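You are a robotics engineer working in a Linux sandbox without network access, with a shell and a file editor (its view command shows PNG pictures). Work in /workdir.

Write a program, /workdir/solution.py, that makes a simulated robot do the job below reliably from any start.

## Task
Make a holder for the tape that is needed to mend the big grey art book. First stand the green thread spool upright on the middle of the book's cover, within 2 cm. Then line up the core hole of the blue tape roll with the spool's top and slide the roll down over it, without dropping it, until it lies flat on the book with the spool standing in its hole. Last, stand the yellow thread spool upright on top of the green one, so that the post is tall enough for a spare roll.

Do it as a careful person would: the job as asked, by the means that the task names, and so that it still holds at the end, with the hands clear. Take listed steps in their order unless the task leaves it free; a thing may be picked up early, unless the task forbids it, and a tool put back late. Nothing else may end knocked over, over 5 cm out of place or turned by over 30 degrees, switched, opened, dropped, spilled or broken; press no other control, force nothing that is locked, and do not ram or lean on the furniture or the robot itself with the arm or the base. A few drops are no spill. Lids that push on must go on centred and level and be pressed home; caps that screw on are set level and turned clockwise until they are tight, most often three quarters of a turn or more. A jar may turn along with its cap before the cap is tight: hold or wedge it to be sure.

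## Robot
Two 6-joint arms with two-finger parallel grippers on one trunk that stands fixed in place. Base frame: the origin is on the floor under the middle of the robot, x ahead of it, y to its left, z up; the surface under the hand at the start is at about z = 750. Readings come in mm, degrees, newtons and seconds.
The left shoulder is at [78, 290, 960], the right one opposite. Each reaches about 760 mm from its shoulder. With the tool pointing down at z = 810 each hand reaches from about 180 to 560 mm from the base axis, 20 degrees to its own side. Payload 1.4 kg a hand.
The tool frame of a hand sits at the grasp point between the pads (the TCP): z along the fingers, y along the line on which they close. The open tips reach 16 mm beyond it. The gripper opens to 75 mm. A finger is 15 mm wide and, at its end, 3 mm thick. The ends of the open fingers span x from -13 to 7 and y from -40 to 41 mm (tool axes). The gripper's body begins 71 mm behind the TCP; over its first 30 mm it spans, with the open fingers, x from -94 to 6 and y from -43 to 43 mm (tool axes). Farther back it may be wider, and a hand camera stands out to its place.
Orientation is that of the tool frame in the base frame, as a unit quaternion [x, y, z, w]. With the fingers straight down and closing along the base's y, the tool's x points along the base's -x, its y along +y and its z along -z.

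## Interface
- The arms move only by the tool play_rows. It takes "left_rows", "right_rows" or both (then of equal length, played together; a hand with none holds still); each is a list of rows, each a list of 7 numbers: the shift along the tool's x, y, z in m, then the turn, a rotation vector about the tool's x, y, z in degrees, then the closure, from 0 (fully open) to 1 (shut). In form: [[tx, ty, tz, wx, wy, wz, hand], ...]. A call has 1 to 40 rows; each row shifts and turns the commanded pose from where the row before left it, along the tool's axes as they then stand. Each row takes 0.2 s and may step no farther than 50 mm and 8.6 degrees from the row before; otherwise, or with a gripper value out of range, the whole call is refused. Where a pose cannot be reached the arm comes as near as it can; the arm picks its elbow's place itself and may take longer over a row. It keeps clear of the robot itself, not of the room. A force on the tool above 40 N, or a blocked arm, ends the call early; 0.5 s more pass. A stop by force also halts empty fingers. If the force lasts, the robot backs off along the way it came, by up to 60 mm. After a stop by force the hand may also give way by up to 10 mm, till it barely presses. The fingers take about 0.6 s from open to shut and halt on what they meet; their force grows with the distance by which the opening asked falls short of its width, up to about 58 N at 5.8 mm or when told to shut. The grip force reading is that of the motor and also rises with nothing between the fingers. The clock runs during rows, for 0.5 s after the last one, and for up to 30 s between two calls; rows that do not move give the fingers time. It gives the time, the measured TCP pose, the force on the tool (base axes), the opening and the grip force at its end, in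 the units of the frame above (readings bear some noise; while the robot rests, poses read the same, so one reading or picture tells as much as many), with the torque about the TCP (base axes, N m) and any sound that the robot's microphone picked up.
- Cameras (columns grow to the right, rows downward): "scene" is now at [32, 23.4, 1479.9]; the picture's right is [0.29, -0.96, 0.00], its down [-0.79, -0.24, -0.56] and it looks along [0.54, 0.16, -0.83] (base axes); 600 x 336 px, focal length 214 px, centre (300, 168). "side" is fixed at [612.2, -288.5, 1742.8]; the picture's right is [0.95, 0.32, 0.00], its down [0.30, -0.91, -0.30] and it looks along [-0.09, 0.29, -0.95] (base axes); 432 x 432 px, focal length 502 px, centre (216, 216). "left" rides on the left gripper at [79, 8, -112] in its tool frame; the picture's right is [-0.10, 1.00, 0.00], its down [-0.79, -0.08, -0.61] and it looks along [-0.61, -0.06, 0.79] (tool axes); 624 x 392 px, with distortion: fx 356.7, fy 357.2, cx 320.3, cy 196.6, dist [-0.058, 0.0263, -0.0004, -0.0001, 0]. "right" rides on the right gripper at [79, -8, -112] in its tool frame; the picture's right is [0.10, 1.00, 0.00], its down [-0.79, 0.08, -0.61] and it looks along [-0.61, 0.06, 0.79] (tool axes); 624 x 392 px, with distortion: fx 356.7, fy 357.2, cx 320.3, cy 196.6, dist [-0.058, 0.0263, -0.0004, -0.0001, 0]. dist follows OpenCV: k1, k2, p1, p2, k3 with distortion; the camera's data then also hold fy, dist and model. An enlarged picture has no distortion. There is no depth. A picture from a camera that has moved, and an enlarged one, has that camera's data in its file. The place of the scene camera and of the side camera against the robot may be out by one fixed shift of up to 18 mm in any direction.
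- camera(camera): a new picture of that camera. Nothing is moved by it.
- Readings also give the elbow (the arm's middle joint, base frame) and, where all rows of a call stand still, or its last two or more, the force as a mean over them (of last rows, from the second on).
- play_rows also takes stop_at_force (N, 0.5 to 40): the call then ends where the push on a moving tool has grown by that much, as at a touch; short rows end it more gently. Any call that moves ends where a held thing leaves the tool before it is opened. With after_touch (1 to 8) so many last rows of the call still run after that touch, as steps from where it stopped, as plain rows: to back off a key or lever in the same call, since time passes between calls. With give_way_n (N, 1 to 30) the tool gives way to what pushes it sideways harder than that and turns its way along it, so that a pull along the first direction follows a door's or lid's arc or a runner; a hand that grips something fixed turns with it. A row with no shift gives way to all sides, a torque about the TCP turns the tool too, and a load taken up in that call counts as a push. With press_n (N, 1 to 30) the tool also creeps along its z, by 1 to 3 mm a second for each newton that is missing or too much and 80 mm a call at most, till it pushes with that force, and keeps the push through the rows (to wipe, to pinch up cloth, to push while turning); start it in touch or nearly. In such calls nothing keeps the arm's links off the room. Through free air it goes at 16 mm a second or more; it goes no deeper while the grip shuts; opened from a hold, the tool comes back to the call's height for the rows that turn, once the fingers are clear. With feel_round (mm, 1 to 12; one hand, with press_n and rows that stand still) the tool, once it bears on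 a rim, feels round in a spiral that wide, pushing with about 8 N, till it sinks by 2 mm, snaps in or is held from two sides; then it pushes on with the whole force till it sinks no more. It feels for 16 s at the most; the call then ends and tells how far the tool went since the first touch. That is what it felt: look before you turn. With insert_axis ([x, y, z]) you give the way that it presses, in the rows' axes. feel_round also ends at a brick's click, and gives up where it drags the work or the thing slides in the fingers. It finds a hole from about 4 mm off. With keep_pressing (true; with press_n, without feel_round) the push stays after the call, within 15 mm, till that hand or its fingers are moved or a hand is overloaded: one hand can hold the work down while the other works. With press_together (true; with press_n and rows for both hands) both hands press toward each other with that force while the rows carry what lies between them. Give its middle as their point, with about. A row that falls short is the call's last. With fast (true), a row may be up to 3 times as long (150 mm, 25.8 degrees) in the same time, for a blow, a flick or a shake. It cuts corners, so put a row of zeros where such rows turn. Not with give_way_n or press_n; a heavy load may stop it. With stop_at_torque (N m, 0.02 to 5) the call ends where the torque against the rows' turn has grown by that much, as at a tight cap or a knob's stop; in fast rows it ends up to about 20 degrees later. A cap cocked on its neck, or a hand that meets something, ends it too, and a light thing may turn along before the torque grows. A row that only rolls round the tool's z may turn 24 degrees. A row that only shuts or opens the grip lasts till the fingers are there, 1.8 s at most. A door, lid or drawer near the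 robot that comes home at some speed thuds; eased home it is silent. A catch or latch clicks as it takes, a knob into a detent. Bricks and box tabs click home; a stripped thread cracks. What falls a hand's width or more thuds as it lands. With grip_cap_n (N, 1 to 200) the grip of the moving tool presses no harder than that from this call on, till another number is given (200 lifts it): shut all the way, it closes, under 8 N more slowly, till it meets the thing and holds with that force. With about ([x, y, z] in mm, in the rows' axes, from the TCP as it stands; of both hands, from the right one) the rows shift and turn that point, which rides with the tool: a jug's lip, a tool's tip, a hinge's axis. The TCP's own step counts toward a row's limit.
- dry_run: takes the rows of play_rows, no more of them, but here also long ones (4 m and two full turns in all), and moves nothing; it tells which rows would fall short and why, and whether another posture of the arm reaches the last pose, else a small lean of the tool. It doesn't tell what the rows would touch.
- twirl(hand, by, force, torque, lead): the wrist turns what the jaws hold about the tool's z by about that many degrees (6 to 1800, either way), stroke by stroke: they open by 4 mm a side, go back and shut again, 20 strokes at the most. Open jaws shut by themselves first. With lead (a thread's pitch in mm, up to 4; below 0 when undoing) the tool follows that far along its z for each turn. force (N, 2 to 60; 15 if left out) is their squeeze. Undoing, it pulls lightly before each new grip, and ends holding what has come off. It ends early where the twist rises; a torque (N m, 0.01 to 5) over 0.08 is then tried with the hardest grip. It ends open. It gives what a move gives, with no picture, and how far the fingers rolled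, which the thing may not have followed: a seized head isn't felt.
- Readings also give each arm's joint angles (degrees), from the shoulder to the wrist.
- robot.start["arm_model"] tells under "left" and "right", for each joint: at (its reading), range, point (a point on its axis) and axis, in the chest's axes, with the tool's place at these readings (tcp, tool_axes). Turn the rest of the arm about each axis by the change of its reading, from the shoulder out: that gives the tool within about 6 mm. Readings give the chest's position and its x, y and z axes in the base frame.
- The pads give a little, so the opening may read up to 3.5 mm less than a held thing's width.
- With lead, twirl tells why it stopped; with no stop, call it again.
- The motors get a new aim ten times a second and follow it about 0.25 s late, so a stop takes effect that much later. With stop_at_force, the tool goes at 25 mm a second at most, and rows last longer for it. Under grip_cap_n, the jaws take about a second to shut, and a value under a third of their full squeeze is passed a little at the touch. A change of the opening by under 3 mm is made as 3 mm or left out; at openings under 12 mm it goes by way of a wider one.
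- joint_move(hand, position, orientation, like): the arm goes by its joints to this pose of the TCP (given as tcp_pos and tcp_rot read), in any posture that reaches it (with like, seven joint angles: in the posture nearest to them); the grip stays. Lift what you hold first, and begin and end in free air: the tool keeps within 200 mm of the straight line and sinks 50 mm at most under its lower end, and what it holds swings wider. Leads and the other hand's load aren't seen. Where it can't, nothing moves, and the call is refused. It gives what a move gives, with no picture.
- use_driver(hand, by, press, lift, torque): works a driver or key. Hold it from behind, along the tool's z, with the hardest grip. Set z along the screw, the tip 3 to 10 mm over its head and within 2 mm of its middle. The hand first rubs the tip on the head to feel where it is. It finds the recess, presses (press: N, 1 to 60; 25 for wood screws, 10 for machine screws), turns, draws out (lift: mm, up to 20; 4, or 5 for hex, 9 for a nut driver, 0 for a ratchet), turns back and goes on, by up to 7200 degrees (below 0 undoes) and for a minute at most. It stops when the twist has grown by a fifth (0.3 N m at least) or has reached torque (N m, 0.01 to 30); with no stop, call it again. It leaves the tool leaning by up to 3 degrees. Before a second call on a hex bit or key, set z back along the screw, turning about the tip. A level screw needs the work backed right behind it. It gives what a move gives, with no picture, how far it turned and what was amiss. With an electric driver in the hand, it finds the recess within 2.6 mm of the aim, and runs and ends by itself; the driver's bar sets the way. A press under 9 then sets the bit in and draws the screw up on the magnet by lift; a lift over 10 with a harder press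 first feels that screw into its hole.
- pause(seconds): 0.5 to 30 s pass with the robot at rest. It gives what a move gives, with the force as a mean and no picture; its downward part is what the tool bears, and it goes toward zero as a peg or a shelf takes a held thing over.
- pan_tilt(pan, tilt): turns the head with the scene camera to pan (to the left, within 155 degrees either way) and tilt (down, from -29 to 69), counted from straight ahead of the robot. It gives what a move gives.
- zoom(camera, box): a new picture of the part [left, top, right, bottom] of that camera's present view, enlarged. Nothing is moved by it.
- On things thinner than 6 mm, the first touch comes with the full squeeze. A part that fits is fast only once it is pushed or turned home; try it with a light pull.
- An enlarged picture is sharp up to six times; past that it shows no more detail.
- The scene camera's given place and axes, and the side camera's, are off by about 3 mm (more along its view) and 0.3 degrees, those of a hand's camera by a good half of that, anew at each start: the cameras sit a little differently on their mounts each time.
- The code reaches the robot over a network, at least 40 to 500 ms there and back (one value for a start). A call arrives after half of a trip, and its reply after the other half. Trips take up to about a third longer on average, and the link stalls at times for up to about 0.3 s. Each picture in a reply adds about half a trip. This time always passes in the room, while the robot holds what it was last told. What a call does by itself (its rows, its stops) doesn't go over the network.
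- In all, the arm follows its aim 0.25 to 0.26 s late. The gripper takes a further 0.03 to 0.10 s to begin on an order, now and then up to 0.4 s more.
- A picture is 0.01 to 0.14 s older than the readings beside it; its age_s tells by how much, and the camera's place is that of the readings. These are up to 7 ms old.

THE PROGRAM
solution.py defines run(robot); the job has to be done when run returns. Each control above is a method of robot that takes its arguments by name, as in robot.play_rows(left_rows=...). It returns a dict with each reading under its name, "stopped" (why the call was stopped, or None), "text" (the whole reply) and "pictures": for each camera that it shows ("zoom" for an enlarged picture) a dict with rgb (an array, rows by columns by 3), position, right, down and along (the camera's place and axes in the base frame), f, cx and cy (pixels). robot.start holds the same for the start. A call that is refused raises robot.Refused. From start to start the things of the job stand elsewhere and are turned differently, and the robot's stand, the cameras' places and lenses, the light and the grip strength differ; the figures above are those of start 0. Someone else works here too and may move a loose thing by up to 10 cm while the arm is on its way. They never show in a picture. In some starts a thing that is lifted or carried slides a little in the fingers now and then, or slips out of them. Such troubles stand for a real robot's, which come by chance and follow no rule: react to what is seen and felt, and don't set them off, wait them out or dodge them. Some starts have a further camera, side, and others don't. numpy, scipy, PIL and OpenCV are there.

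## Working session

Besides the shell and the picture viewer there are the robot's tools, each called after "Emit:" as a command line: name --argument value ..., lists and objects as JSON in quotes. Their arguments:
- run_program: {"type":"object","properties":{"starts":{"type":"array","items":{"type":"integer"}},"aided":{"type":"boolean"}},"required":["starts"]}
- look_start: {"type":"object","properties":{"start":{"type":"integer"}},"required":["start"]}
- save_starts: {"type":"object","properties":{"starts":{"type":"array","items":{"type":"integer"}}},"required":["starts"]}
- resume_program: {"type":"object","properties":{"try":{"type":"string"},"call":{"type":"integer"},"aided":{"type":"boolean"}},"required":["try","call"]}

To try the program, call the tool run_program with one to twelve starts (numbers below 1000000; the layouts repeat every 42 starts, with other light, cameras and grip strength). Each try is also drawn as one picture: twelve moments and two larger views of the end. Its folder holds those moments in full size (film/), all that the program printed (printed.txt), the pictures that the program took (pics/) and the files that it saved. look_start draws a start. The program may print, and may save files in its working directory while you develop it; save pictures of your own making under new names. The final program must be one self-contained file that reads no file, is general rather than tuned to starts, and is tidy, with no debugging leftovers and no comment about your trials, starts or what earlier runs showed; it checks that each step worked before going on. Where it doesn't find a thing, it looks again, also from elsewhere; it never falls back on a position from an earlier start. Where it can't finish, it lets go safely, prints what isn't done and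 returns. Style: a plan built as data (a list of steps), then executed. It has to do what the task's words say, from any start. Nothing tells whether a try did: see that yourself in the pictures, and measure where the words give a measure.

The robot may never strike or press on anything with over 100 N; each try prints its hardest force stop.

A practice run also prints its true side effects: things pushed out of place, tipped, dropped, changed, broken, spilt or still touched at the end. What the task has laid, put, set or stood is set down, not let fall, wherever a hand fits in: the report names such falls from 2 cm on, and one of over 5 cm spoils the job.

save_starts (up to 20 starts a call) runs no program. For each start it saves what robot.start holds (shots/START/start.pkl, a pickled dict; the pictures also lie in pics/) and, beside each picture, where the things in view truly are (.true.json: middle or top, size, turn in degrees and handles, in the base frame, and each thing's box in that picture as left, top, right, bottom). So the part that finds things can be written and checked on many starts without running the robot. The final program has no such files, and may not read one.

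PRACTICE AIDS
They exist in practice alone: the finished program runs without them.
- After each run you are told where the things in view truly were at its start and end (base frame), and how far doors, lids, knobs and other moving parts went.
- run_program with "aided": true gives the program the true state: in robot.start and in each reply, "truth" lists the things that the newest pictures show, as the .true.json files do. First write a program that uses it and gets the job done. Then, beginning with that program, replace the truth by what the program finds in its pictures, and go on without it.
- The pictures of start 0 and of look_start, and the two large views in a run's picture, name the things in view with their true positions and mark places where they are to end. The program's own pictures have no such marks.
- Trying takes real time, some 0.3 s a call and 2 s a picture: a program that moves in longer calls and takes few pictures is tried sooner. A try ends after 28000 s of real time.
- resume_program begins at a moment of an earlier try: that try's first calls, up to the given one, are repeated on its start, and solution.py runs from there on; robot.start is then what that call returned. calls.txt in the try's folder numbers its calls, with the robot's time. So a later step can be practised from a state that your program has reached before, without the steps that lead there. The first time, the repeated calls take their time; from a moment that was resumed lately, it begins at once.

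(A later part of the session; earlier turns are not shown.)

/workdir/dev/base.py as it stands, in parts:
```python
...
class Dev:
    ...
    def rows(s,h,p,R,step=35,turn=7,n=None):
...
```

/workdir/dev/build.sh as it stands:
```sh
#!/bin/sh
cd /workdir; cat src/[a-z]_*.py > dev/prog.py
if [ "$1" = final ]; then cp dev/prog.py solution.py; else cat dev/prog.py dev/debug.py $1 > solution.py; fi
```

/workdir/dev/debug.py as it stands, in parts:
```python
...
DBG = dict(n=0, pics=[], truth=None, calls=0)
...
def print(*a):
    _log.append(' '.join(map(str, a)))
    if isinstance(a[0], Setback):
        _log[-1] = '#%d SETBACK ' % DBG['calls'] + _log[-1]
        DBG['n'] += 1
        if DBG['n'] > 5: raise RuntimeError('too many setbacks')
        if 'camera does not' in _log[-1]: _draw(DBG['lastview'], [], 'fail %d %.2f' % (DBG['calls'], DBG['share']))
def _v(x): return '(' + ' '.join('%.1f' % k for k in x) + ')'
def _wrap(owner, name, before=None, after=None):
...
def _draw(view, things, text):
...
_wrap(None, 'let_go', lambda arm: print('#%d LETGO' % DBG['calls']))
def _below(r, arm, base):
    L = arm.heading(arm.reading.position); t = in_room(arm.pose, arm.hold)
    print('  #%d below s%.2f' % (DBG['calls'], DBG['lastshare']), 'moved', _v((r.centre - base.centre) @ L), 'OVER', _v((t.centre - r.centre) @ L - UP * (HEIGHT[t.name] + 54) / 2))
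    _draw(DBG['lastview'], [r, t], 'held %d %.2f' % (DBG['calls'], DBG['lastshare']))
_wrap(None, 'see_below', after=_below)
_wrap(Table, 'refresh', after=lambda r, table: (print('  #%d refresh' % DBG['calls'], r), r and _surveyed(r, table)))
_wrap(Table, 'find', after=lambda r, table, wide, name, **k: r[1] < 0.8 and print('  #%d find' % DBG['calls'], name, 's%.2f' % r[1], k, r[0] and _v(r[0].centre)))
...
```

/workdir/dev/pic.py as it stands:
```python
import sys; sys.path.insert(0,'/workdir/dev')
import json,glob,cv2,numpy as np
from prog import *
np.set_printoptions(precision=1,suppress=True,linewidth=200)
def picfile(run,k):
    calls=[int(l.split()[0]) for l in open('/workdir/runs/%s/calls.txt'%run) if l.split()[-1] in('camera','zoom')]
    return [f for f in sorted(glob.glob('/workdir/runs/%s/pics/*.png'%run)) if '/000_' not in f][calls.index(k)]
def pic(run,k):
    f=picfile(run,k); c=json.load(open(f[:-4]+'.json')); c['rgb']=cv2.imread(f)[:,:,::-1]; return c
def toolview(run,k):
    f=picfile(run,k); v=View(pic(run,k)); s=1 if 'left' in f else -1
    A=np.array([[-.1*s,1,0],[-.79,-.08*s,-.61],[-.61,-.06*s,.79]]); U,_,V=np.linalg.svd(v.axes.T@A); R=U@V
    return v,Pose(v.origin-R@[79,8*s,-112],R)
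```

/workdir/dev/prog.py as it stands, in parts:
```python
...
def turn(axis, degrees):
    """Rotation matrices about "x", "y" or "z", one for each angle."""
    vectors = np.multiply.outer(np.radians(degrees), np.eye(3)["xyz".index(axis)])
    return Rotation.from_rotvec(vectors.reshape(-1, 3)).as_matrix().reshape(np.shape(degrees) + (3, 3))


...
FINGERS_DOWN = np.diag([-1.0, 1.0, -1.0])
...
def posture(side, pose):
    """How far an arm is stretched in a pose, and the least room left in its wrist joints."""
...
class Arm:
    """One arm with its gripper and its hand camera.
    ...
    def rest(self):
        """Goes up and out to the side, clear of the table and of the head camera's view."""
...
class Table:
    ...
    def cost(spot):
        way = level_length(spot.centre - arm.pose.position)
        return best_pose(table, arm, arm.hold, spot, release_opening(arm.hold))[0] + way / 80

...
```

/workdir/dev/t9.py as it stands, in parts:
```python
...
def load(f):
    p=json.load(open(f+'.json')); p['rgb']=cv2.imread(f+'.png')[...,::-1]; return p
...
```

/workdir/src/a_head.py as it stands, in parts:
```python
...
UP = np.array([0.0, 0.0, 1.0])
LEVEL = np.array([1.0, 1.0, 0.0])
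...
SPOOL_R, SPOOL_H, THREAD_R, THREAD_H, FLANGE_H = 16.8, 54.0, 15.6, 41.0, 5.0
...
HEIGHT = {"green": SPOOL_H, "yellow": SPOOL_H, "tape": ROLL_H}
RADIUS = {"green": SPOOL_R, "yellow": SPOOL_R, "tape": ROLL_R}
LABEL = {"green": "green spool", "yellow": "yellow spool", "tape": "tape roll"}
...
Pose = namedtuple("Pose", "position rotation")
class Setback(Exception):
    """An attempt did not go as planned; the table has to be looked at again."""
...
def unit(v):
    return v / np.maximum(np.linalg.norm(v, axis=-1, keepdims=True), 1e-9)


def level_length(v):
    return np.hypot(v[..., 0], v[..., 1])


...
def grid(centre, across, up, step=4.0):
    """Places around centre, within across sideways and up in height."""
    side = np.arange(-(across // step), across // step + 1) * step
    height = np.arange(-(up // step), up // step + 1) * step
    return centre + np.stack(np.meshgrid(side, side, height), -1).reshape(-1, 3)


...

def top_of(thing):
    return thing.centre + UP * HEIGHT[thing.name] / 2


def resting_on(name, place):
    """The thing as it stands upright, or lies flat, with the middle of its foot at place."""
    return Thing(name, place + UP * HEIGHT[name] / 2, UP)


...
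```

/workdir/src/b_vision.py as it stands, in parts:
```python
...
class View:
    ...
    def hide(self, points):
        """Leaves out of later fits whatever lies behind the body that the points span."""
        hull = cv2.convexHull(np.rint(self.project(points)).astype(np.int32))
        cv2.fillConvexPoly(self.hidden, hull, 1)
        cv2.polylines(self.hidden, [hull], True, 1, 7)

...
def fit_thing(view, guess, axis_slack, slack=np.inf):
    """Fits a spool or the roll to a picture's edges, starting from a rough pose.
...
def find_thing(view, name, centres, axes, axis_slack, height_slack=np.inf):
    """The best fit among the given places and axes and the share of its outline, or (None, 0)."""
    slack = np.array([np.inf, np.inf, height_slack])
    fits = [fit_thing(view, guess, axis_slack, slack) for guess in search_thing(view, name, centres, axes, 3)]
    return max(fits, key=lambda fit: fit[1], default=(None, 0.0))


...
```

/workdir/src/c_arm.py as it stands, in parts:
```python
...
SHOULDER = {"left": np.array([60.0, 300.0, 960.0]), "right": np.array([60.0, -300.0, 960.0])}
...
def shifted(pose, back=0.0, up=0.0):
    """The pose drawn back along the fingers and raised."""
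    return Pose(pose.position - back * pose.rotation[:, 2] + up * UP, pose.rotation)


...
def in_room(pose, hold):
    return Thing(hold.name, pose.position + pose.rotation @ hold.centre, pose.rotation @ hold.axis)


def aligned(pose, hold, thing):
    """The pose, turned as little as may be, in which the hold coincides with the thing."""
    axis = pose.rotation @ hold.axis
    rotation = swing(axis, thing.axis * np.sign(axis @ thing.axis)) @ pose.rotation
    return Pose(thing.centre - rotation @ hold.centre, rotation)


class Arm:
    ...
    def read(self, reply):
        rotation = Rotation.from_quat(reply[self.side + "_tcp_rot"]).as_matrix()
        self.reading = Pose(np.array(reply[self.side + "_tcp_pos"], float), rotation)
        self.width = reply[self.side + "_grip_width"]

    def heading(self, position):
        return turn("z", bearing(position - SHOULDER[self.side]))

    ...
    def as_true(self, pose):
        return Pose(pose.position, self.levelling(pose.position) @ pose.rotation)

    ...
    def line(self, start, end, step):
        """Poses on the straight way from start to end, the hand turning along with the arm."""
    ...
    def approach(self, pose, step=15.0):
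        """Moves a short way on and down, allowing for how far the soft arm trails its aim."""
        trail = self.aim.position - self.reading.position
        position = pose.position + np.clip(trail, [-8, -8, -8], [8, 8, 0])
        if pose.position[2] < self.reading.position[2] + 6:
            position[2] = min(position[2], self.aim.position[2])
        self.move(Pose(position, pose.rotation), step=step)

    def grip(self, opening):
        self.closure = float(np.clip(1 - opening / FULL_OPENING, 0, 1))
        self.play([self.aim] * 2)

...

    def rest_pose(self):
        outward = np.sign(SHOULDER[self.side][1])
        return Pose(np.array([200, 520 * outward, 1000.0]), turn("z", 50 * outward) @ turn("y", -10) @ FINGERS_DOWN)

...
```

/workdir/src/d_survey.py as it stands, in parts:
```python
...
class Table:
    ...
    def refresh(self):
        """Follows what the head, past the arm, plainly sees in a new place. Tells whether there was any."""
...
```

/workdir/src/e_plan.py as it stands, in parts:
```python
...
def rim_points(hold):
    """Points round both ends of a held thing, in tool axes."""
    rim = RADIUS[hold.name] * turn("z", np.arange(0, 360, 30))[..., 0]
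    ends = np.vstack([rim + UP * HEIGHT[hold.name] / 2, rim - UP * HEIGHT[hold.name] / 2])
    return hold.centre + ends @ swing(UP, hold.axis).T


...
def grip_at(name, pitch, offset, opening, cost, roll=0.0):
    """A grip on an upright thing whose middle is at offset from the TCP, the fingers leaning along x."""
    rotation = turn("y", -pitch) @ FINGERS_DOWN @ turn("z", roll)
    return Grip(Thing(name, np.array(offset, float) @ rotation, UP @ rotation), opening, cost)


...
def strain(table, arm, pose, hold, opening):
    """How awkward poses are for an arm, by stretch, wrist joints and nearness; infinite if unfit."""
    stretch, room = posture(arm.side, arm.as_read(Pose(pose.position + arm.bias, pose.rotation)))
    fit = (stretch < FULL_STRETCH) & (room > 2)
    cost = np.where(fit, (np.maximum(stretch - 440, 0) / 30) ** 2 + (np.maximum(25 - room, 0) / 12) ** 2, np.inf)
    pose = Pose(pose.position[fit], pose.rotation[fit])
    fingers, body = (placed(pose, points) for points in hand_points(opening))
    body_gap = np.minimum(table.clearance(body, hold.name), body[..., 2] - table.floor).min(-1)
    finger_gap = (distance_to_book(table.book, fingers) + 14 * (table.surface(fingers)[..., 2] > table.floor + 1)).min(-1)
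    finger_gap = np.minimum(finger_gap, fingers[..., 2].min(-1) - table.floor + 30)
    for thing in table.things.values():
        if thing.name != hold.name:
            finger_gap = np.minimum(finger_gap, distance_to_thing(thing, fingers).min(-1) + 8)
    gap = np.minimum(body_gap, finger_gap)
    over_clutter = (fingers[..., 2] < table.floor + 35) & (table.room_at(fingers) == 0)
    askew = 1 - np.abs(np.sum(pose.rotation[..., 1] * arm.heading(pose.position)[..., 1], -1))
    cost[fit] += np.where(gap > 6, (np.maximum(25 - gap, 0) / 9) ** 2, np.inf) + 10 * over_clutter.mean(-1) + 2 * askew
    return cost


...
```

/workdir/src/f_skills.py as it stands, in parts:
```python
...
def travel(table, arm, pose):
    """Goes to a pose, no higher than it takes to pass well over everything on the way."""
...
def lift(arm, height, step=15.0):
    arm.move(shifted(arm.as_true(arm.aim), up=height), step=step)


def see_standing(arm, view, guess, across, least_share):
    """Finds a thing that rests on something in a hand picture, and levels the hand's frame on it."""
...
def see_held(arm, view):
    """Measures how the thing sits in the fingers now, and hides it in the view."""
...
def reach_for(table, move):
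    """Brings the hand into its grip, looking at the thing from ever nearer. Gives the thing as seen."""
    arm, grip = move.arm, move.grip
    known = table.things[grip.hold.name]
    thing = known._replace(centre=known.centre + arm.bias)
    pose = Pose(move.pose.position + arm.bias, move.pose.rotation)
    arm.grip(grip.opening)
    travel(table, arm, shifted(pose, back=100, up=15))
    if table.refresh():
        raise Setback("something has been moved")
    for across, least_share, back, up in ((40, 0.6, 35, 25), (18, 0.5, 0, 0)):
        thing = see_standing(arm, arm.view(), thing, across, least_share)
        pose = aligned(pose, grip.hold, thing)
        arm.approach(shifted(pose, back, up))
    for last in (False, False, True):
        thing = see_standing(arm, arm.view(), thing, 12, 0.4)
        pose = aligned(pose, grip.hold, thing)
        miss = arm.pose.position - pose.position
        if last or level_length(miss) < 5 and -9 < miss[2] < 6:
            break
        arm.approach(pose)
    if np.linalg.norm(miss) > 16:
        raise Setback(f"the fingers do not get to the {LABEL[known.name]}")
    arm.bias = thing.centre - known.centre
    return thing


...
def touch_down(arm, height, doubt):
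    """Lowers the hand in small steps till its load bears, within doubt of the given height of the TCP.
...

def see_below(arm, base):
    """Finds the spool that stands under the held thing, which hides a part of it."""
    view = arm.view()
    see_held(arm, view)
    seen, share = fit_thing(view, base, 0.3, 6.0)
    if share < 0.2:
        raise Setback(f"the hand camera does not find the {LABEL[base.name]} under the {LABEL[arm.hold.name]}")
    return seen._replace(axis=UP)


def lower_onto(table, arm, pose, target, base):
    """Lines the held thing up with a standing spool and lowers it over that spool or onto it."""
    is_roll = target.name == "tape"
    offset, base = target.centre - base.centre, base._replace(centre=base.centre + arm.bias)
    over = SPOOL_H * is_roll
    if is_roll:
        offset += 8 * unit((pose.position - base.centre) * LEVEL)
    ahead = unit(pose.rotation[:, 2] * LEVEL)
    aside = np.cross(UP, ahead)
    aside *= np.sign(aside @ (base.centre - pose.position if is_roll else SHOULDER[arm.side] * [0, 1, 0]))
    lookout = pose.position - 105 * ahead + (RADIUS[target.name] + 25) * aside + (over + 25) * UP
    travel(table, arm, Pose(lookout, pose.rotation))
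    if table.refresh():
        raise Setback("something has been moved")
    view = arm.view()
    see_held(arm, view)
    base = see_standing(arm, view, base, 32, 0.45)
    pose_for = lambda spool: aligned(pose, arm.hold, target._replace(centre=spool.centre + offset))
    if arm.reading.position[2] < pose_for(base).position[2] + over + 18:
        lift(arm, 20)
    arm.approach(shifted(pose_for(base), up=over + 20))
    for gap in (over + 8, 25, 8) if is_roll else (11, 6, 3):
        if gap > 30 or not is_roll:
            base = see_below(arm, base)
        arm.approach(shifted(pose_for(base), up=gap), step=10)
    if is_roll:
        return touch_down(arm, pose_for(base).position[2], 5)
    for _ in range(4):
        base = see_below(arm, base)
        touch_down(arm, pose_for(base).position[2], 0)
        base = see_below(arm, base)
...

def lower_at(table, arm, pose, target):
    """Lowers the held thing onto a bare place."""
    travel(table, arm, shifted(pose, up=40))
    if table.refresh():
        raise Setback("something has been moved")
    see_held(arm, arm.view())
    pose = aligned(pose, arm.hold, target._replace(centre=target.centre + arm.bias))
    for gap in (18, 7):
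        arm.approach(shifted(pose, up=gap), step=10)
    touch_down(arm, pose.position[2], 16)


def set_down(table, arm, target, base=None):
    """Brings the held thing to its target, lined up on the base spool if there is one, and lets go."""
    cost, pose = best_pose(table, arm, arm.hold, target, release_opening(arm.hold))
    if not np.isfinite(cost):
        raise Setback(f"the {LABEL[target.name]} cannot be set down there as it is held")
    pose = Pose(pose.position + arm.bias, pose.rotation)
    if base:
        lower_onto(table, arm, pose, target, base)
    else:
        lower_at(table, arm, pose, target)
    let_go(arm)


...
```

```bash
cd /workdir; python3 - <<'E'
p='src/f_skills.py'; s=open(p).read()
a=s.index('def see_below'); b=s.index('def lower_at')
s=s[:a]+'''def see_below(arm, base):
    """Finds the spool that stands under the held thing. Gives it and the way from its top to that thing's foot."""
    view = arm.view()
    see_held(arm, view)
    seen, share = find_thing(view, base.name, grid(base.centre, 10, 14, 2), [UP], 1.5)
    if share < 0.25 or level_length(seen.centre - base.centre) > 16:
        raise Setback(f"the hand camera does not find the {LABEL[base.name]} under the {LABEL[arm.hold.name]}")
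    miss = end_of(in_room(arm.pose, arm.hold), -1) - end_of(seen, 1)
    return resting_on(base.name, end_of(seen, 1) - SPOOL_H * UP), miss


def hover_over(table, arm, pose, landmark):
    """Brings the held thing to a pose, after a look past it at a landmark there. Gives the pose, set right."""
    ahead, held = unit(pose.rotation[:, 2] * LEVEL), in_room(pose, arm.hold)
    aside = np.cross(UP, ahead)
    aside *= np.sign(aside @ (held.centre - pose.position if held.name == "tape" else SHOULDER[arm.side] * [0, 1, 0]))
    lookout = pose.position + arm.bias - 120 * ahead + (RADIUS[held.name] + 25) * aside + 8 * UP
    travel(table, arm, Pose(lookout, pose.rotation))
    if table.refresh():
        raise Setback("something has been moved")
    view = arm.view()
    see_held(arm, view)
    seen = see_standing(arm, view, landmark._replace(centre=landmark.centre + arm.bias), 32, 0.55)
    if not arm.learn_bias(landmark, seen):
        raise Setback(f"the {LABEL[landmark.name]} has been moved")
    pose = aligned(pose, arm.hold, held._replace(centre=held.centre + arm.bias, axis=UP))
    if arm.reading.position[2] < pose.position[2] - 2:
        lift(arm, 25)
    arm.approach(pose)


def slide_over(table, arm, pose, base):
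    """Lines the held roll up with a spool and lowers it round the spool, leaving room for the inner finger."""
    offset = 8 * unit((pose.position - base.centre) * LEVEL)
    hover_over(table, arm, Pose(pose.position + offset + (SPOOL_H + 20) * UP, pose.rotation), base)
    base = base._replace(centre=base.centre + arm.bias)
    for last in (False, False, True):
        base, miss = see_below(arm, base)
        bottom = arm.reading.position - miss + offset - SPOOL_H * UP
        if level_length(miss - offset) < 6:
            break
        if last:
            raise Setback("the tape roll does not come in line with the green spool")
        arm.nudge(bottom + (SPOOL_H + 14) * UP)
    for gap in (SPOOL_H - 5, 25, 8):
        arm.nudge(bottom + gap * UP)
    touch_down(arm, bottom[2], 6)


def stack_on(table, arm, pose, base):
    """Lowers the held spool onto another, step by step as the hand camera shows them in line."""
    hover_over(table, arm, shifted(pose, up=17), table.things["tape"])
    base = base._replace(centre=base.centre + arm.bias)
    for _ in range(14):
        base, miss = see_below(arm, base)
        off, gap, goal = level_length(miss), miss[2], arm.reading.position - miss
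        if off < 4.5 and gap < 1.8:
            return
        if off < 3.5 and gap < 8:
            touch_down(arm, goal[2], 0)
        elif gap < 2.5:
            lift(arm, 28)
        else:
            arm.nudge(goal + np.clip(gap - 4, 3, 7) * UP)
    raise Setback("the yellow spool does not come in line with the green one")


'''+s[b:]
s=s.replace(" Gives the pose, set right.","")
s=s.replace('''    travel(table, arm, shifted(pose, up=40))
''','''    travel(table, arm, Pose(pose.position + arm.bias + 40 * UP, pose.rotation))
''')
s=s.replace('''    pose = Pose(pose.position + arm.bias, pose.rotation)
    if base:
        lower_onto(table, arm, pose, target, base)
    else:
        lower_at(table, arm, pose, target)
''','''    if base is None:
        lower_at(table, arm, pose, target)
    else:
        (slide_over if target.name == "tape" else stack_on)(table, arm, pose, base)
''')
s=s.replace('''        pose = aligned(pose, grip.hold, thing)
        arm.approach(shifted(pose, back, up))
''','''        pose = aligned(pose, grip.hold, thing)
        if not arm.learn_bias(known, thing):
            raise Setback(f"the {LABEL[known.name]} has been moved")
        arm.approach(shifted(pose, back, up))
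''')
s=s.replace('''    arm.bias = thing.centre - known.centre
    return thing''','''    arm.learn_bias(known, thing)
    return thing''')
open(p,'w').write(s)

p='src/c_arm.py'; s=open(p).read()
s=s.replace('''    def grip(self, opening):''','''    def nudge(self, position):
        self.approach(Pose(position, self.as_true(self.aim).rotation), step=10)

    def grip(self, opening):''')
s=s.replace('''    def rest_pose(self):''','''    def learn_bias(self, by_head, by_hand):
        """Notes how the hand's frame is shifted against the head's, unless the thing must have been moved."""
        bias = by_hand.centre - by_head.centre
        if level_length(bias) < 34:
            self.bias = bias
        return self.bias is bias

    def rest_pose(self):''')
open(p,'w').write(s)

p='src/a_head.py'; s=open(p).read()
s=s.replace('''def top_of(thing):
    return thing.centre + UP * HEIGHT[thing.name] / 2
''','''def end_of(thing, side):
    """The middle of a thing's upper (1) or lower (-1) end."""
    return thing.centre + side * np.sign(thing.axis[2]) * thing.axis * HEIGHT[thing.name] / 2
''')
open(p,'w').write(s)

p='src/e_plan.py'; s=open(p).read()
s=s.replace("np.where(gap > 6, (np.maximum(25 - gap, 0) / 9) ** 2, np.inf) + 10","np.where(gap > 1, (np.maximum(25 - gap, 0) / 9) ** 2 + 3 * np.maximum(7 - gap, 0), np.inf)\n    cost[fit] += 10")
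open(p,'w').write(s)

p='dev/debug.py'; s=open(p).read()
a=s.index('def _below'); b=s.index("_wrap(None, 'see_below'")
s=s[:a]+'''def _below(r, arm, base):
    L = arm.heading(arm.reading.position); t = in_room(arm.pose, arm.hold)
    print('  #%d below s%.2f' % (DBG['calls'], DBG['found'][1]), 'moved', _v((r[0].centre - base.centre) @ L), 'MISS', _v(r[1] @ L))
    _draw(DBG['lastview'], [DBG['found'][0], t], 'held %d %.2f' % (DBG['calls'], DBG['found'][1]))
_wrap(None, 'find_thing', after=lambda r, *a, **k: DBG.update(found=r))
'''+s[b:]
s=s.replace("_draw(DBG['lastview'], [], 'fail %d %.2f' % (DBG['calls'], DBG['share']))","_draw(DBG['lastview'], [DBG['found'][0]], 'fail %d %.2f' % (DBG['calls'], DBG['found'][1]))")
open(p,'w').write(s)
E
grep -n top_of src/*.py; dev/build.sh; cd dev; cat > t10.py <<'E'
from pic import *
from sheet import sheet
rng=np.random.default_rng(0)
for run,k,m in(('016_start30',151,(0,1,15)),('016_start30',157,(0,-1,12)),('016_start30',164,(0,-1,12)),('016_start9',126,(0,10,14))):
    v,P=toolview(run,k); g=in_room(P,grip_at('yellow',53,(-6,0,-2),0,0).hold); y,s=fit_thing(v,g,10)
    v.hide(rim_points(y)); ax=y.axis; L=np.array([np.cross(ax,P.rotation[:,1]),P.rotation[:,1],ax]).T; line=''
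    for i in range(5):
        c=y.centre+L@[m[0],m[1],-54-m[2]]+rng.uniform(-7,7,3)
        t,s=find_thing(v,'green',grid(c,10,14,2),[unit(ax+rng.normal(0,.04,3))],1.5)
        line+=' | %.2f %s'%(s,(end_of(y,-1)-end_of(t,1))@L if t else None)
    print(line)
E
python3 t10.py
```

```text
 | 0.55 [-3.1 -1.3 14.6] | 0.55 [-3.6 -1.3 13.9] | 0.55 [-3.4 -1.3 14.2] | 0.52 [-1.5 -1.4 16. ] | 0.55 [-3.6 -1.3 14. ]
 | 0.57 [-0.5  0.4 13. ] | 0.57 [-1.   0.6 13.6] | 0.48 [ 0.   0.2 12.7] | 0.64 [-1.9  0.5 11.6] | 0.55 [-1.   0.8 13.1]
 | 0.64 [-1.8  1.3 11. ] | 0.67 [-2.7  1.3 10. ] | 0.45 [ 0.7  0.4 12.1] | 0.57 [ 0.3  1.1 13.2] | 0.62 [-1.2  1.1 11.8]
 | 0.55 [-13.9  -6.4   8.5] | 0.52 [-15.   -6.2   6.3] | 0.50 [-16.   -6.7   6. ] | 0.62 [-14.5  -6.5   7.3] | 0.52 [-14.7  -6.8   7.2]
```

Emit:
run_program --starts '[30,9,37]'

```text
start 30: the program ran to its end; ended at 332 s after 265 calls; force stops 0; side effects: none; picture: runs/017_start30/film.png
truly, at the start (base frame, mm): thread spool middle [518.0, -79.0, 777.0], turned 106.0 degrees; art book middle [645.0, 197.0, 768.0], turned -93.0 degrees; masking tape middle [663.0, -165.0, 762.0], turned -22.0 degrees; thread spool middle [483.0, -247.0, 777.0], turned 117.0 degrees
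truly, at the end (base frame, mm): thread spool middle [647.0, 197.0, 813.0], turned 136.0 degrees; art book middle [645.0, 197.0, 768.0], turned -93.0 degrees; masking tape middle [649.0, 206.0, 798.0], turned 49.0 degrees; thread spool middle [646.0, 196.0, 867.0], turned 179.0 degrees; blank watercolour board middle [665.0, 405.0, 751.0], turned -90.0 degrees; watercolour pan middle [770.0, 375.0, 758.0], turned 180.0 degrees; watercolour pan middle [770.0, 435.0, 758.0], turned 180.0 degrees; flower study middle [932.0, 129.0, 969.0], turned -90.0 degrees; table easel drawer middle [938.0, 130.0, 776.0], slid to 0.0 (shut 0.0, open 150.0); wash brush middle [725.0, 515.0, 755.0], turned -178.0 degrees; table easel middle [975.0, 130.0, 971.0], turned -90.0 degrees; paint dryer power switch middle [920.0, 481.0, 820.0], turned to -0.0 degrees (shut 0.0, open 50.0); paint dryer middle [875.0, 497.0, 784.0], turned 0.0 degrees
truly, parts that move: table easel drawer slides from 0 (shut) to 150 (open) mm: 0 at the start, 0 to 0 on the way, 0 at the end; paint dryer power switch turns from 0 (shut) to 50 (open) degrees: -0 at the start, -0 to -0 on the way, -0 at the end
CRASH ^^^^^^^^^^^^^^^^^^^
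  File "solution.py", line 1262, in carry_out
    print(setback)
    ~~~~~^^^^^^^^^
  File "solution.py", line 1304, in print
    if DBG['n'] > 5: raise RuntimeError('too many setbacks')
                     ^^^^^^^^^^^^^^^^^^^^^^^^^^^^^^^^^^^^^^^
RuntimeError: too many setbacks

Traceback (most recent call last):
  File "solution.py", line 1260, in carry_out
    take(table, move)
    ~~~~^^^^^^^^^^^^^
  File "solution.py", lin

start 9: the program ran to its end; ended at 195 s after 200 calls; force stops 0; side effects: none; picture: runs/017_start9/film.png
truly, at the start (base frame, mm): thread spool middle [477.0, -143.0, 777.0], turned -81.0 degrees; art book middle [655.0, -25.0, 768.0], turned -176.0 degrees; masking tape middle [786.0, -311.0, 762.0], turned -46.0 degrees; thread spool middle [451.0, -398.0, 777.0], turned -121.0 degrees
truly, at the end (base frame, mm): thread spool middle [660.0, -26.0, 813.0], turned -89.0 degrees; art book middle [655.0, -25.0, 768.0], turned -176.0 degrees; masking tape middle [665.0, -37.0, 798.0], turned -38.0 degrees; thread spool middle [661.0, -25.0, 867.0], turned -91.0 degrees
truly, parts that move: table easel drawer slides from 0 (shut) to 150 (open) mm: 0 at the start, 0 to 0 on the way, 0 at the end; paint dryer power switch turns from 0 (shut) to 50 (open) degrees: -0 at the start, -0 to -0 on the way, -0 at the end
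Not done: stand the yellow spool on top of the green one

start 37: the program ran to its end; ended at 173 s after 144 calls; force stops 0; side effects: none; picture: runs/017_start37/film.png
truly, at the start (base frame, mm): thread spool middle [331.0, -35.0, 777.0], turned 104.0 degrees; art book middle [607.0, -80.0, 768.0], turned 132.0 degrees; masking tape middle [469.0, -285.0, 762.0], turned -45.0 degrees; thread spool middle [316.0, -139.0, 777.0], turned -22.0 degrees
truly, at the end (base frame, mm): thread spool middle [608.0, -79.0, 813.0], turned 86.0 degrees; art book middle [607.0, -80.0, 768.0], turned 132.0 degrees; masking tape middle [612.0, -86.0, 798.0], turned -36.0 degrees; thread spool middle [316.0, -139.0, 777.0], turned -22.0 degrees; drawing folder middle [279.0, -718.0, 766.0], turned 137.0 degrees
truly, parts that move: table easel drawer slides from 0 (shut) to 150 (open) mm: 0 at the start, 0 to 0 on the way, 0 at the end; paint dryer power switch turns from 0 (shut) to 50 (open) degrees: -0 at the start, -0 to -0 on the way, -0 at the end
CRASH ^^^^^^^^^^^^^^^^^^^
  File "solution.py", line 1262, in carry_out
    print(setback)
    ~~~~~^^^^^^^^^
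  File "solution.py", line 1304, in print
    if DBG['n'] > 5: raise RuntimeError('too many setbacks')
                     ^^^^^^^^^^^^^^^^^^^^^^^^^^^^^^^^^^^^^^^
RuntimeError: too many setbacks

Traceback (most recent call last):
  File "solution.py", line 1260, in carry_out
    take(table, move)
    ~~~~^^^^^^^^^^^^^
  File "solution.py", lin
```

```bash
cd /workdir; sec() { n=$(grep -n "$2" runs/$1/dbg.txt | head -1 | cut -d: -f1); tail -n +$n runs/$1/dbg.txt | grep -v 'book sides' | cut -c1-150 | head -$3; }; sec 017_start30 'PUT yellow.*GOAL' 42; echo; sec 017_start9 'PUT yellow.*GOAL' 50; echo;  sec 017_start37 'TAKE yellow' 12
```

```text
#144 PUT yellow (648.9 206.0 868.9) bias (5.4 -5.9 -10.4) GOAL
   #145 l n12 at (544.8 262.4 883.8) lag (-5.5 0.6 -2.7) d336 F (-4.6 -1.0 -0.7) w31.5/53 
  #146 refresh False
  #147 held yellow s0.83 rel (-5.9 0.5 -3.0) tilt (2.0 -1.2) 
  #147 see tape s0.87 moved (-3.7 -7.1 -4.1) rel (110.9 -51.2 -98.5) lean (-4.6 -3.1)
   #148 l n9 at (657.4 193.6 877.4) lag (-4.1 1.4 3.0) d445 F (-6.8 0.4 -0.7) w31.5/53 
  #149 held yellow s0.78 rel (-6.1 -0.2 -2.9) tilt (-1.1 0.3) 
  #149 below s0.50 moved (1.7 -0.2 2.0) MISS (-0.1 1.5 18.4)
   #150 l n2 at (659.3 191.8 869.8) lag (-2.1 1.5 6.7) d443 F (-0.6 1.0 1.8) w31.5/53 
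  #151 held yellow s0.77 rel (-6.4 0.0 -3.1) tilt (-2.0 0.3) 
  #151 below s0.60 moved (-0.5 -0.0 -0.0) MISS (2.7 0.2 10.6)
   #152 l n1 at (656.7 192.4 865.0) lag (-2.0 1.8 5.9) d440 F (2.3 0.0 1.8) w31.5/53 
  #153 held yellow s0.75 rel (-6.3 -0.1 -3.6) tilt (-2.4 0.4) 
  #153 below s0.74 moved (0.2 0.1 0.1) MISS (0.2 0.1 5.3)
  touch, expected at 859.7
   #154 l n1 at (657.3 192.0 862.6) lag (-1.4 1.5 6.5) d439 F (-1.7 -0.4 1.7) w31.5/53 
   #155 l n1 at (657.3 191.9 860.1) lag (-1.3 1.4 7.0) d438 F (-0.3 1.0 0.5) w31.5/53 
  #156 held yellow s0.73 rel (-6.1 -0.2 -3.2) tilt (-2.4 0.5) 
  #156 below s0.76 moved (-1.5 -0.3 -0.3) MISS (2.6 -0.2 1.0)
#156 LETGO
   #157 l n2 at (657.3 192.0 860.0) lag (-1.4 1.5 6.9) d438 F (-1.7 0.1 1.5) w66.5/0 
   #158 l n6 at (655.7 192.3 924.5) lag (-3.0 1.6 -13.6) d462 F (-2.8 1.5 -2.9) w66.5/0 
   #159 l n19 at (199.0 517.5 997.5) lag (-2.6 -0.5 -2.5) d382 F (-3.4 -1.2 -2.3) w66.5/0 
  #168 find yellow s0.63 {} (699.5 221.6 814.9)
#169 SURVEY book (646.0 206.2 787.8 87.1) green (3.1 0.1 26.9) yellow (53.5 15.4 27.1) tape (4.4 9.3 12.0)
#169 TAKE yellow left cost 5.0 pitch 55 yaw 7 d458 hold (3.9 0.0 -2.2)
   #170 l n2 at (198.8 518.7 997.9) lag (-1.7 0.3 -2.1) d382 F (-2.6 -0.8 -1.3) w75.0/0 
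   #171 l n18 at (615.1 212.0 928.1) lag (-7.7 1.6 -1.9) d416 F (-9.1 1.0 -0.7) w75.0/0 
   #172 l n3 at (621.6 209.9 882.2) lag (-0.9 0.6 8.1) d400 F (1.7 1.1 2.8) w75.0/0 
  #174 find yellow s0.20 {'standing_only': True} (864.8 101.6 778.8)
  #174 refresh False
#175 SETBACK the hand camera does not find the yellow spool where it was
   #176 l n3 at (618.3 210.6 905.5) lag (-4.3 0.7 -8.6) d411 F (0.3 0.4 -2.1) w75.0/0 
   #177 l n18 at (198.5 519.6 999.4) lag (-1.1 1.1 -0.6) d382 F (-4.0 0.5 -3.8) w75.0/0 
  #186 find yellow s0.63 {} (699.9 221.7 814.9)
#187 SURVEY book (646.0 206.2 787.7 87.1) green (3.1 0.1 26.9) yellow (53.8 15.5 27.1) tape (4.4 9.3 12.0)
#187 TAKE yellow left cost 4.9 pitch 55 yaw 7 d457 hold (3.9 0.0 -2.2)
   #188 l n2 at (198.5 520.0 999.7) lag (-0.8 1.3 -0.3) d382 F (-2.7 -0.6 -1.6) w75.0/0 
   #189 l n18 at (615.5 210.6 929.8) lag (-7.3 0.0 -0.2) d416 F (-9.3 0.7 -0.8) w75.0/0 
   #190 l n3 at (621.9 208.7 881.7) lag (-0.6 -0.8 7.8) d399 F (-0.5 0.6 4.3) w75.0/0 
  #192 find yellow s0.22 {'standing_only': True} (864.6 100.8 778.7)
  #192 refresh False

#103 PUT yellow (676.3 -30.4 867.1) bias (-15.4 5.3 3.6) GOAL
   #104 r n12 at (569.8 -104.8 899.3) lag (-0.5 -0.8 2.3) d372 F (-7.9 -0.4 -0.9) w30.1/56 
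  #105 refresh False
  #106 held yellow s0.68 rel (-7.9 0.5 -1.3) tilt (0.5 0.6) 
  #106 see tape s0.84 moved (0.3 0.9 0.3) rel (114.0 31.4 -96.7) lean (-1.8 2.2)
   #107 r n9 at (669.7 -20.9 892.4) lag (1.1 -0.5 5.3) d492 F (-12.1 -0.3 -0.9) w30.1/56 
  #108 held yellow s0.63 rel (-8.2 1.0 -1.6) tilt (1.1 0.2) 
  #108 below s0.52 moved (-1.2 8.2 3.4) MISS (1.8 -8.0 16.4)
   #109 r n2 at (664.8 -16.2 882.1) lag (0.4 -2.1 4.4) d488 F (-3.1 -0.2 0.2) w30.1/56 
  #110 held yellow s0.70 rel (-6.9 1.2 -1.7) tilt (-1.3 -0.2) 
  #110 below s0.76 moved (-0.9 -0.1 0.6) MISS (2.7 -1.3 5.4)
  touch, expected at 876.7
   #111 r n1 at (665.5 -15.8 881.5) lag (1.2 -2.1 6.8) d488 F (1.5 -0.7 1.5) w30.1/56 
   #112 r n1 at (665.3 -15.8 878.3) lag (1.0 -2.0 6.6) d487 F (-2.5 -0.0 2.2) w30.1/56 
   #113 r n1 at (666.3 -15.4 878.7) lag (2.1 -2.0 10.0) d486 F (0.6 -0.4 1.6) w30.1/55 
  #114 held yellow s0.57 rel (-8.3 1.4 -1.8) tilt (-1.0 -0.1) 
  #114 below s0.79 moved (-0.1 0.4 -0.1) MISS (2.9 -1.5 2.0)
  touch, expected at 876.7
   #115 r n1 at (666.9 -14.8 876.7) lag (2.9 -1.8 11.0) d486 F (2.4 -0.1 1.7) w30.1/56 
  #116 held yellow s0.65 rel (-6.8 1.1 -1.5) tilt (-3.3 -0.3) 
  #116 below s0.83 moved (-0.3 -0.2 -0.0) MISS (6.6 -1.2 0.3)
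   #117 r n2 at (664.3 -16.2 887.3) lag (-0.1 -1.9 -6.4) d491 F (-1.9 -1.0 -1.9) w30.1/56 
  #118 held yellow s0.68 rel (-7.4 1.3 -1.9) tilt (2.3 -0.3) 
  #118 below s0.69 moved (1.2 0.0 0.4) MISS (-0.8 -1.2 10.1)
   #119 r n2 at (665.9 -14.0 888.7) lag (1.5 -1.8 5.4) d490 F (4.3 -0.7 1.7) w30.1/56 
  #120 held yellow s0.58 rel (-8.1 1.1 -1.9) tilt (1.5 0.1) 
  #120 below s0.60 moved (-0.1 0.1 -0.7) MISS (1.4 -0.4 12.2)
   #121 r n1 at (665.1 -14.5 881.6) lag (1.9 -2.2 3.5) d488 F (9.3 -0.1 1.3) w30.1/56 
  #122 held yellow s0.63 rel (-7.9 1.3 -2.4) tilt (2.0 0.2) 
  #122 below s0.76 moved (-0.4 -0.1 0.0) MISS (0.8 -0.2 4.6)
  touch, expected at 877.0
   #123 r n1 at (665.6 -14.1 881.2) lag (2.6 -2.1 6.1) d487 F (2.8 -0.3 2.4) w30.1/56 
   #124 r n1 at (665.2 -13.9 876.8) lag (2.3 -1.8 4.7) d487 F (3.6 -0.4 1.1) w30.1/56 
  #125 held yellow s0.65 rel (-7.3 1.4 -1.1) tilt (-3.6 -0.4) 
  #125 below s0.83 moved (-0.8 -0.1 0.7) MISS (5.2 0.7 0.4)
   #126 r n2 at (662.7 -14.5 891.4) lag (-0.2 -1.2 -8.7) d492 F (-5.3 -0.8 -2.4) w30.1/56 
  #127 held yellow s0.72 rel (-7.5 1.0 -1.7) tilt (2.3 -0.2) 
  #127 below s0.60 moved (0.8 -0.4 -0.0) MISS (-1.2 1.1 14.4)
   #128 r n2 at (665.9 -13.2 890.2) lag (2.0 -0.3 6.2) d490 F (10.6 -0.1 0.9) w30.1/56 
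  #129 held yellow s0.63 rel (-8.9 0.5 -3.8) tilt (2.0 0.0) 
  #129 below s0.55 moved (-0.5 -0.6 -2.8) MISS (1.5 0.9 13.8)
   #130 r n1 at (664.4 -15.7 879.6) lag (1.1 -1.1 2.4) d487 F (4.7 1.0 1.5) w30.1/56 
  #131 held yellow s0.67 rel (-6.8 1.6 -2.1) tilt (0.7 -0.5) 
  #131 below s0.83 moved (0.6 -0.5 2.2) MISS (1.2 1.2 2.7)
  touch, expected at 876.9
   #132 r n1 at (664.4 -14.5 880.0) lag (1.6 -0.0 5.8) d487 F (5.8 0.0 1.1) w30.1/56 
   #133 r n1 at (665.3 -14.5 879.2) lag (2.4 -0.4 8.0) d486 F (0.8 0.4 1.7) w30.1/56 
  #134 held yellow s0.68 rel (-7.2 1.2 -1.4) tilt (-2.4 -0.3) 
  #134 below s0.79 moved (-1.0 0.2 0.2) MISS (4.6 1.2 2.9)
   #135 r n1 at (665.7 -15.6 877.0) lag (6.8 -0.4 5.8) d482 F (5.7 0.3 2.3) w30.1/56 

#126 TAKE yellow right cost 0.2 pitch 45 yaw -1 d142 hold (4.2 0.0 -1.4)
   #127 r n2 at (200.8 -518.6 1002.2) lag (-0.7 1.4 2.2) d373 F (-2.8 0.5 -2.3) w75.0/0 
  !! 128 play_rows None [('right hand out of reach, approached as far as the arm can', "row 11 (row 11: the arm would meet the robot's body; short by 
   #128 r n20 at (226.3 -344.4 966.1) lag (18.3 -175.1 36.1) d185 F (2.3 -0.2 4.2) w75.0/0 
  !! 129 play_rows None [('right hand out of reach, approached as far as the arm can', "row 1 (row 1: the arm would meet the robot's body; short by 16
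   #129 r n4 at (226.0 -344.2 965.7) lag (17.9 -175.0 101.1) d128 F (1.7 -0.7 1.8) w75.0/0 
  #130 refresh False
#131 SETBACK the hand camera does not find the yellow spool where it was
   #132 r n3 at (238.6 -346.3 1001.7) lag (29.5 -174.0 97.1) d162 F (-1.6 -0.4 -3.4) w75.0/0 
  !! 133 play_rows None [('right hand out of reach, approached as far as the arm can', 'row 10 (row 10: joint 4 at its end (1 is at the shoulder); sho
   #133 r n20 at (145.0 -442.5 1082.6) lag (-94.7 -7.5 82.6) d373 F (-2.2 0.5 -3.4) w75.0/0 
#139 SURVEY book (604.1 -86.2 791.0 132.0) green (1.5 1.1 27.0) yellow (-291.9 -59.6 -9.0) tape (4.3 -6.6 12.5)
```

```bash
cd /workdir; python3 -c "
import pickle
s=pickle.load(open('shots/0/start.pkl','rb'))
for j in s['arm_model']['right']['joints'] if 'joints' in s['arm_model']['right'] else [s['arm_model']['right']]: print(j)
" | cut -c1-900; grep '!!' runs/017_start37/dbg.txt | head -3 | cut -c1-700
cat > dev/x_probe.py <<'E'

def run(robot):
    import re
    arm = Arm(robot, 'right'); arm.rest(); out = []
    for pitch in (0, 20, 35, 45, 53):
        for z in (775, 820, 865, 930):
            for head in (-20, 30, 60):
                H = turn('z', head); R = H @ turn('y', -pitch) @ FINGERS_DOWN
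                P = lambda r: Pose(SHOULDER['right'] * LEVEL + H @ [r, 0, z], R)
                rs = np.arange(440, 60, -12.); rows = []; aim = arm.aim
                for p in [Pose(P(440).position * LEVEL + 1000 * UP, R)] + [P(r) for r in rs]:
                    rows.append([*((p.position - aim.position) @ aim.rotation / 1000).tolist(), *Rotation.from_matrix(aim.rotation.T @ p.rotation).as_rotvec(degrees=True).tolist(), 0]); aim = p
                t = robot.dry_run(right_rows=rows)['text']
                m = re.search(r'row (\d+): ([^;]*)', t)
                if m:
                    r = rs[max(int(m.group(1)) - 2, 0)]; d, room = posture('right', P(r))
                    out.append('p%d z%d h%d r%d d%.0f room%.0f %s' % (pitch, z, head, r, d, room, m.group(2)[:30]))
                else: out.append('p%d z%d h%d %s' % (pitch, z, head, t[:200]))
    open('dbg.txt', 'w').write('\n'.join(out) + '\n' + t)
E
dev/build.sh dev/x_probe.py
```

```text
{'at': [19.45, 17.99, 0.0, 88.07, 73.58, 89.57, 19.36], 'range': [[-148.0, 173.0], [-88.0, 118.0], [0.0, 0.0], [2.0, 175.0], [-88.0, 88.0], [2.0, 178.0], [-118.0, 118.0]], 'point': [[60.0, -300.0, -40.9], [78.8, -293.3, 0.0], [78.8, -293.3, 0.0], [155.7, -266.2, 251.1], [393.4, -182.2, 241.0], [431.1, -168.9, 167.2], [393.9, -181.8, 131.7]], 'axis': [[0.0, 0.0, 1.0], [-0.3331, 0.9429, 0.0], [0.0, 0.0, 0.0], [-0.3331, 0.9429, 0.0], [-0.3331, 0.9429, 0.0], [-0.9429, -0.333, -0.0063], [0.0034, 0.0092, -1.0]], 'slides': [False, False, False, False, False, False, False], 'tcp': [350.4, -180.6, 0.5], 'tool_axes': [[-1.0, -0.0017, -0.0034], [-0.0017, 1.0, 0.0092], [0.0034, 0.0092, -1.0]]}
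  !! 128 play_rows None [('right hand out of reach, approached as far as the arm can', "row 11 (row 11: the arm would meet the robot's body; short by 14.0 mm and 4.0 degrees)")]
  !! 129 play_rows None [('right hand out of reach, approached as far as the arm can', "row 1 (row 1: the arm would meet the robot's body; short by 16.0 mm and 0.0 degrees)")]
  !! 133 play_rows None [('right hand out of reach, approached as far as the arm can', 'row 10 (row 10: joint 4 at its end (1 is at the shoulder); short by 14.0 mm and 5.0 degrees)')]
```

Emit:
run_program --starts '[37]'

```text
start 37: the program crashed; ended at 4 s after 1 calls; force stops 0; side effects: none; picture: runs/018_start37/film.png
truly, at the start (base frame, mm): thread spool middle [331.0, -35.0, 777.0], turned 104.0 degrees; art book middle [607.0, -80.0, 768.0], turned 132.0 degrees; masking tape middle [469.0, -285.0, 762.0], turned -45.0 degrees; thread spool middle [316.0, -139.0, 777.0], turned -22.0 degrees
truly, at the end (base frame, mm): thread spool middle [331.0, -35.0, 777.0], turned 104.0 degrees; art book middle [607.0, -80.0, 768.0], turned 132.0 degrees; masking tape middle [469.0, -285.0, 762.0], turned -45.0 degrees; thread spool middle [316.0, -139.0, 777.0], turned -22.0 degrees; drawing folder middle [279.0, -718.0, 766.0], turned 137.0 degrees; sketchbook middle [124.0, -746.0, 761.0], turned 137.0 degrees; sketchbook middle [141.0, -750.0, 755.0], turned 132.0 degrees
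Traceback (most recent call last):
  File "solution.py", line 1387, in run
    arm = Arm(robot, 'right'); arm.rest(); out = []
                               ~~~~~~~~^^
  File "solution.py", line 621, in rest
    self.move(shifted(now, up=max(930 - now.position[2], 0)), rest)
    ~~~~~~~~~^^^^^^^^^^^^^^^^^^^^^^^^^^^^^^^^^^^^^^^^^^^^^^^^^^^^^^
  File "solution.py", line 569, in move
    stopped = self.play(aims)
  File "solution.py", line 1312, in w
    if after: after(r, *a, **k)
              ~~~~~^^^^^^^^^^^^
  File "solution.py", line 1330, in _played
    L = arm.heading(arm.reading.position); l = DBG['last']
                                               ~~~^^^^^^^^
KeyError: 'last'
```

```bash
cd /workdir; cat runs/018_start37/dbg.txt | cut -c1-400
```

```text
cat: runs/018_start37/dbg.txt: No such file or directory
```

```bash
cd /workdir; sed -i "s/    import re$/    import re; robot = Spy(robot)/" dev/x_probe.py; dev/build.sh dev/x_probe.py
```

```text
(no output)
```

Emit:
run_program --starts '[37]'

```text
start 37: the program ran to its end; ended at 14 s after 61 calls; force stops 0; side effects: none; picture: runs/019_start37/film.png
truly, at the start (base frame, mm): thread spool middle [331.0, -35.0, 777.0], turned 104.0 degrees; art book middle [607.0, -80.0, 768.0], turned 132.0 degrees; masking tape middle [469.0, -285.0, 762.0], turned -45.0 degrees; thread spool middle [316.0, -139.0, 777.0], turned -22.0 degrees
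truly, at the end (base frame, mm): thread spool middle [331.0, -35.0, 777.0], turned 104.0 degrees; art book middle [607.0, -80.0, 768.0], turned 132.0 degrees; masking tape middle [469.0, -285.0, 762.0], turned -45.0 degrees; thread spool middle [316.0, -139.0, 777.0], turned -22.0 degrees; drawing folder middle [279.0, -718.0, 766.0], turned 137.0 degrees; sketchbook middle [124.0, -746.0, 761.0], turned 137.0 degrees; sketchbook middle [141.0, -750.0, 755.0], turned 132.0 degrees
```

```bash
cd /workdir; cat runs/019_start37/dbg.txt | cut -c1-400
```

```text
p0 z775 h-20 r440 d467 room31 joint 4 at its end (1 is at th
p0 z775 h30 r440 d467 room31 joint 4 at its end (1 is at th
p0 z775 h60 r440 d467 room31 the arm would meet the other a
p0 z820 h-20 r440 d475 room23 joint 4 at its end (1 is at th
p0 z820 h30 r440 d475 room23 joint 4 at its end (1 is at th
p0 z820 h60 r440 d475 room23 the arm would meet the other a
p0 z865 h-20 r440 d486 room14 joint 4 at its end (1 is at th
p0 z865 h30 r440 d486 room14 joint 4 at its end (1 is at th
p0 z865 h60 r440 d486 room14 the arm would meet the other a
p0 z930 h-20 r440 d509 room-3 joint 4 at its end (1 is at th
p0 z930 h30 r440 d509 room-3 joint 4 at its end (1 is at th
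p0 z930 h60 r440 d509 room-3 the arm would meet the other a
p20 z775 h-20 r248 d195 room42 the arm would meet the robot's
p20 z775 h30 r248 d195 room42 the arm would meet the robot's
p20 z775 h60 r440 d383 room67 the arm would meet the other a
p20 z820 h-20 r176 d153 room18 the arm would meet the robot's
p20 z820 h30 r176 d153 room18 the arm would meet the robot's
p20 z820 h60 r440 d392 room59 the arm would meet the other a
p20 z865 h-20 r200 d202 room26 the arm would meet the robot's
p20 z865 h30 r200 d202 room26 the arm would meet the robot's
p20 z865 h60 r440 d406 room50 the arm would meet the other a
p20 z930 h-20 r176 d240 room18 the arm would meet the robot's
p20 z930 h30 r176 d240 room18 the arm would meet the robot's
p20 z930 h60 r440 d434 room36 the arm would meet the other a
p35 z775 h-20 r260 d143 room26 the arm would meet the robot's
p35 z775 h30 r260 d143 room26 the arm would meet the robot's
p35 z775 h60 r440 d320 room83 the arm would meet the other a
p35 z820 h-20 r236 d141 room18 the arm would meet the robot's
p35 z820 h30 r248 d151 room22 the arm would meet the robot's
p35 z820 h60 r440 d329 room84 the arm would meet the other a
p35 z865 h-20 r200 d149 room6 the arm would meet the robot's
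p35 z865 h30 r200 d149 room6 the arm would meet the robot's
p35 z865 h60 r440 d343 room75 the arm would meet the other a
p35 z930 h-20 r212 d212 room10 the arm would meet the robot's
p35 z930 h30 r212 d212 room10 the arm would meet the robot's
p35 z930 h60 r440 d372 room61 the arm would meet the other a
p45 z775 h-20 r272 d114 room18 the arm would meet the robot's
p45 z775 h30 r272 d114 room18 the arm would meet the robot's
p45 z775 h60 r440 d282 room64 the arm would meet the other a
p45 z820 h-20 r272 d129 room18 the arm would meet the robot's
p45 z820 h30 r272 d129 room18 the arm would meet the robot's
p45 z820 h60 r440 d288 room73 the arm would meet the other a
p45 z865 h-20 r200 d114 room-6 the arm would meet the robot's
p45 z865 h30 r200 d114 room-6 the arm would meet the robot's
p45 z865 h60 r440 d300 room74 the arm would meet the other a
p45 z930 h-20 r224 d183 room2 the arm would meet the robot's
p45 z930 h30 r224 d183 room2 the arm would meet the robot's
p45 z930 h60 r440 d329 room74 the arm would meet the other a
p53 z775 h-20 r260 d75 room5 the arm would meet the robot's
p53 z775 h30 r260 d75 room5 joint 3 at its end (1 is at th
p53 z775 h60 r440 d255 room47 the arm would meet the other a
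p53 z820 h-20 r272 d95 room9 the arm would meet the robot's
p53 z820 h30 r272 d95 room9 the arm would meet the robot's
p53 z820 h60 r440 d258 room58 the arm would meet the other a
p53 z865 h-20 r260 d113 room5 the arm would meet the robot's
p53 z865 h30 r272 d121 room9 the arm would meet the robot's
p53 z865 h60 r440 d268 room65 the arm would meet the other a
p53 z930 h-20 r224 d155 room-7 the arm would meet the robot's
p53 z930 h30 r224 d155 room-7 the arm would meet the robot's
p53 z930 h60 r440 d295 room65 the arm would meet the other a
right hand would fall short: row 1, 2, 3, 20, 21, 22, 23, 24, 25, 26, 27, 28, 29, 30, 31, 32, 33 (row 1: the arm would meet the other arm; short by 22.0 mm and 4.0 degrees; no clear posture reaches the last pose from here)
```

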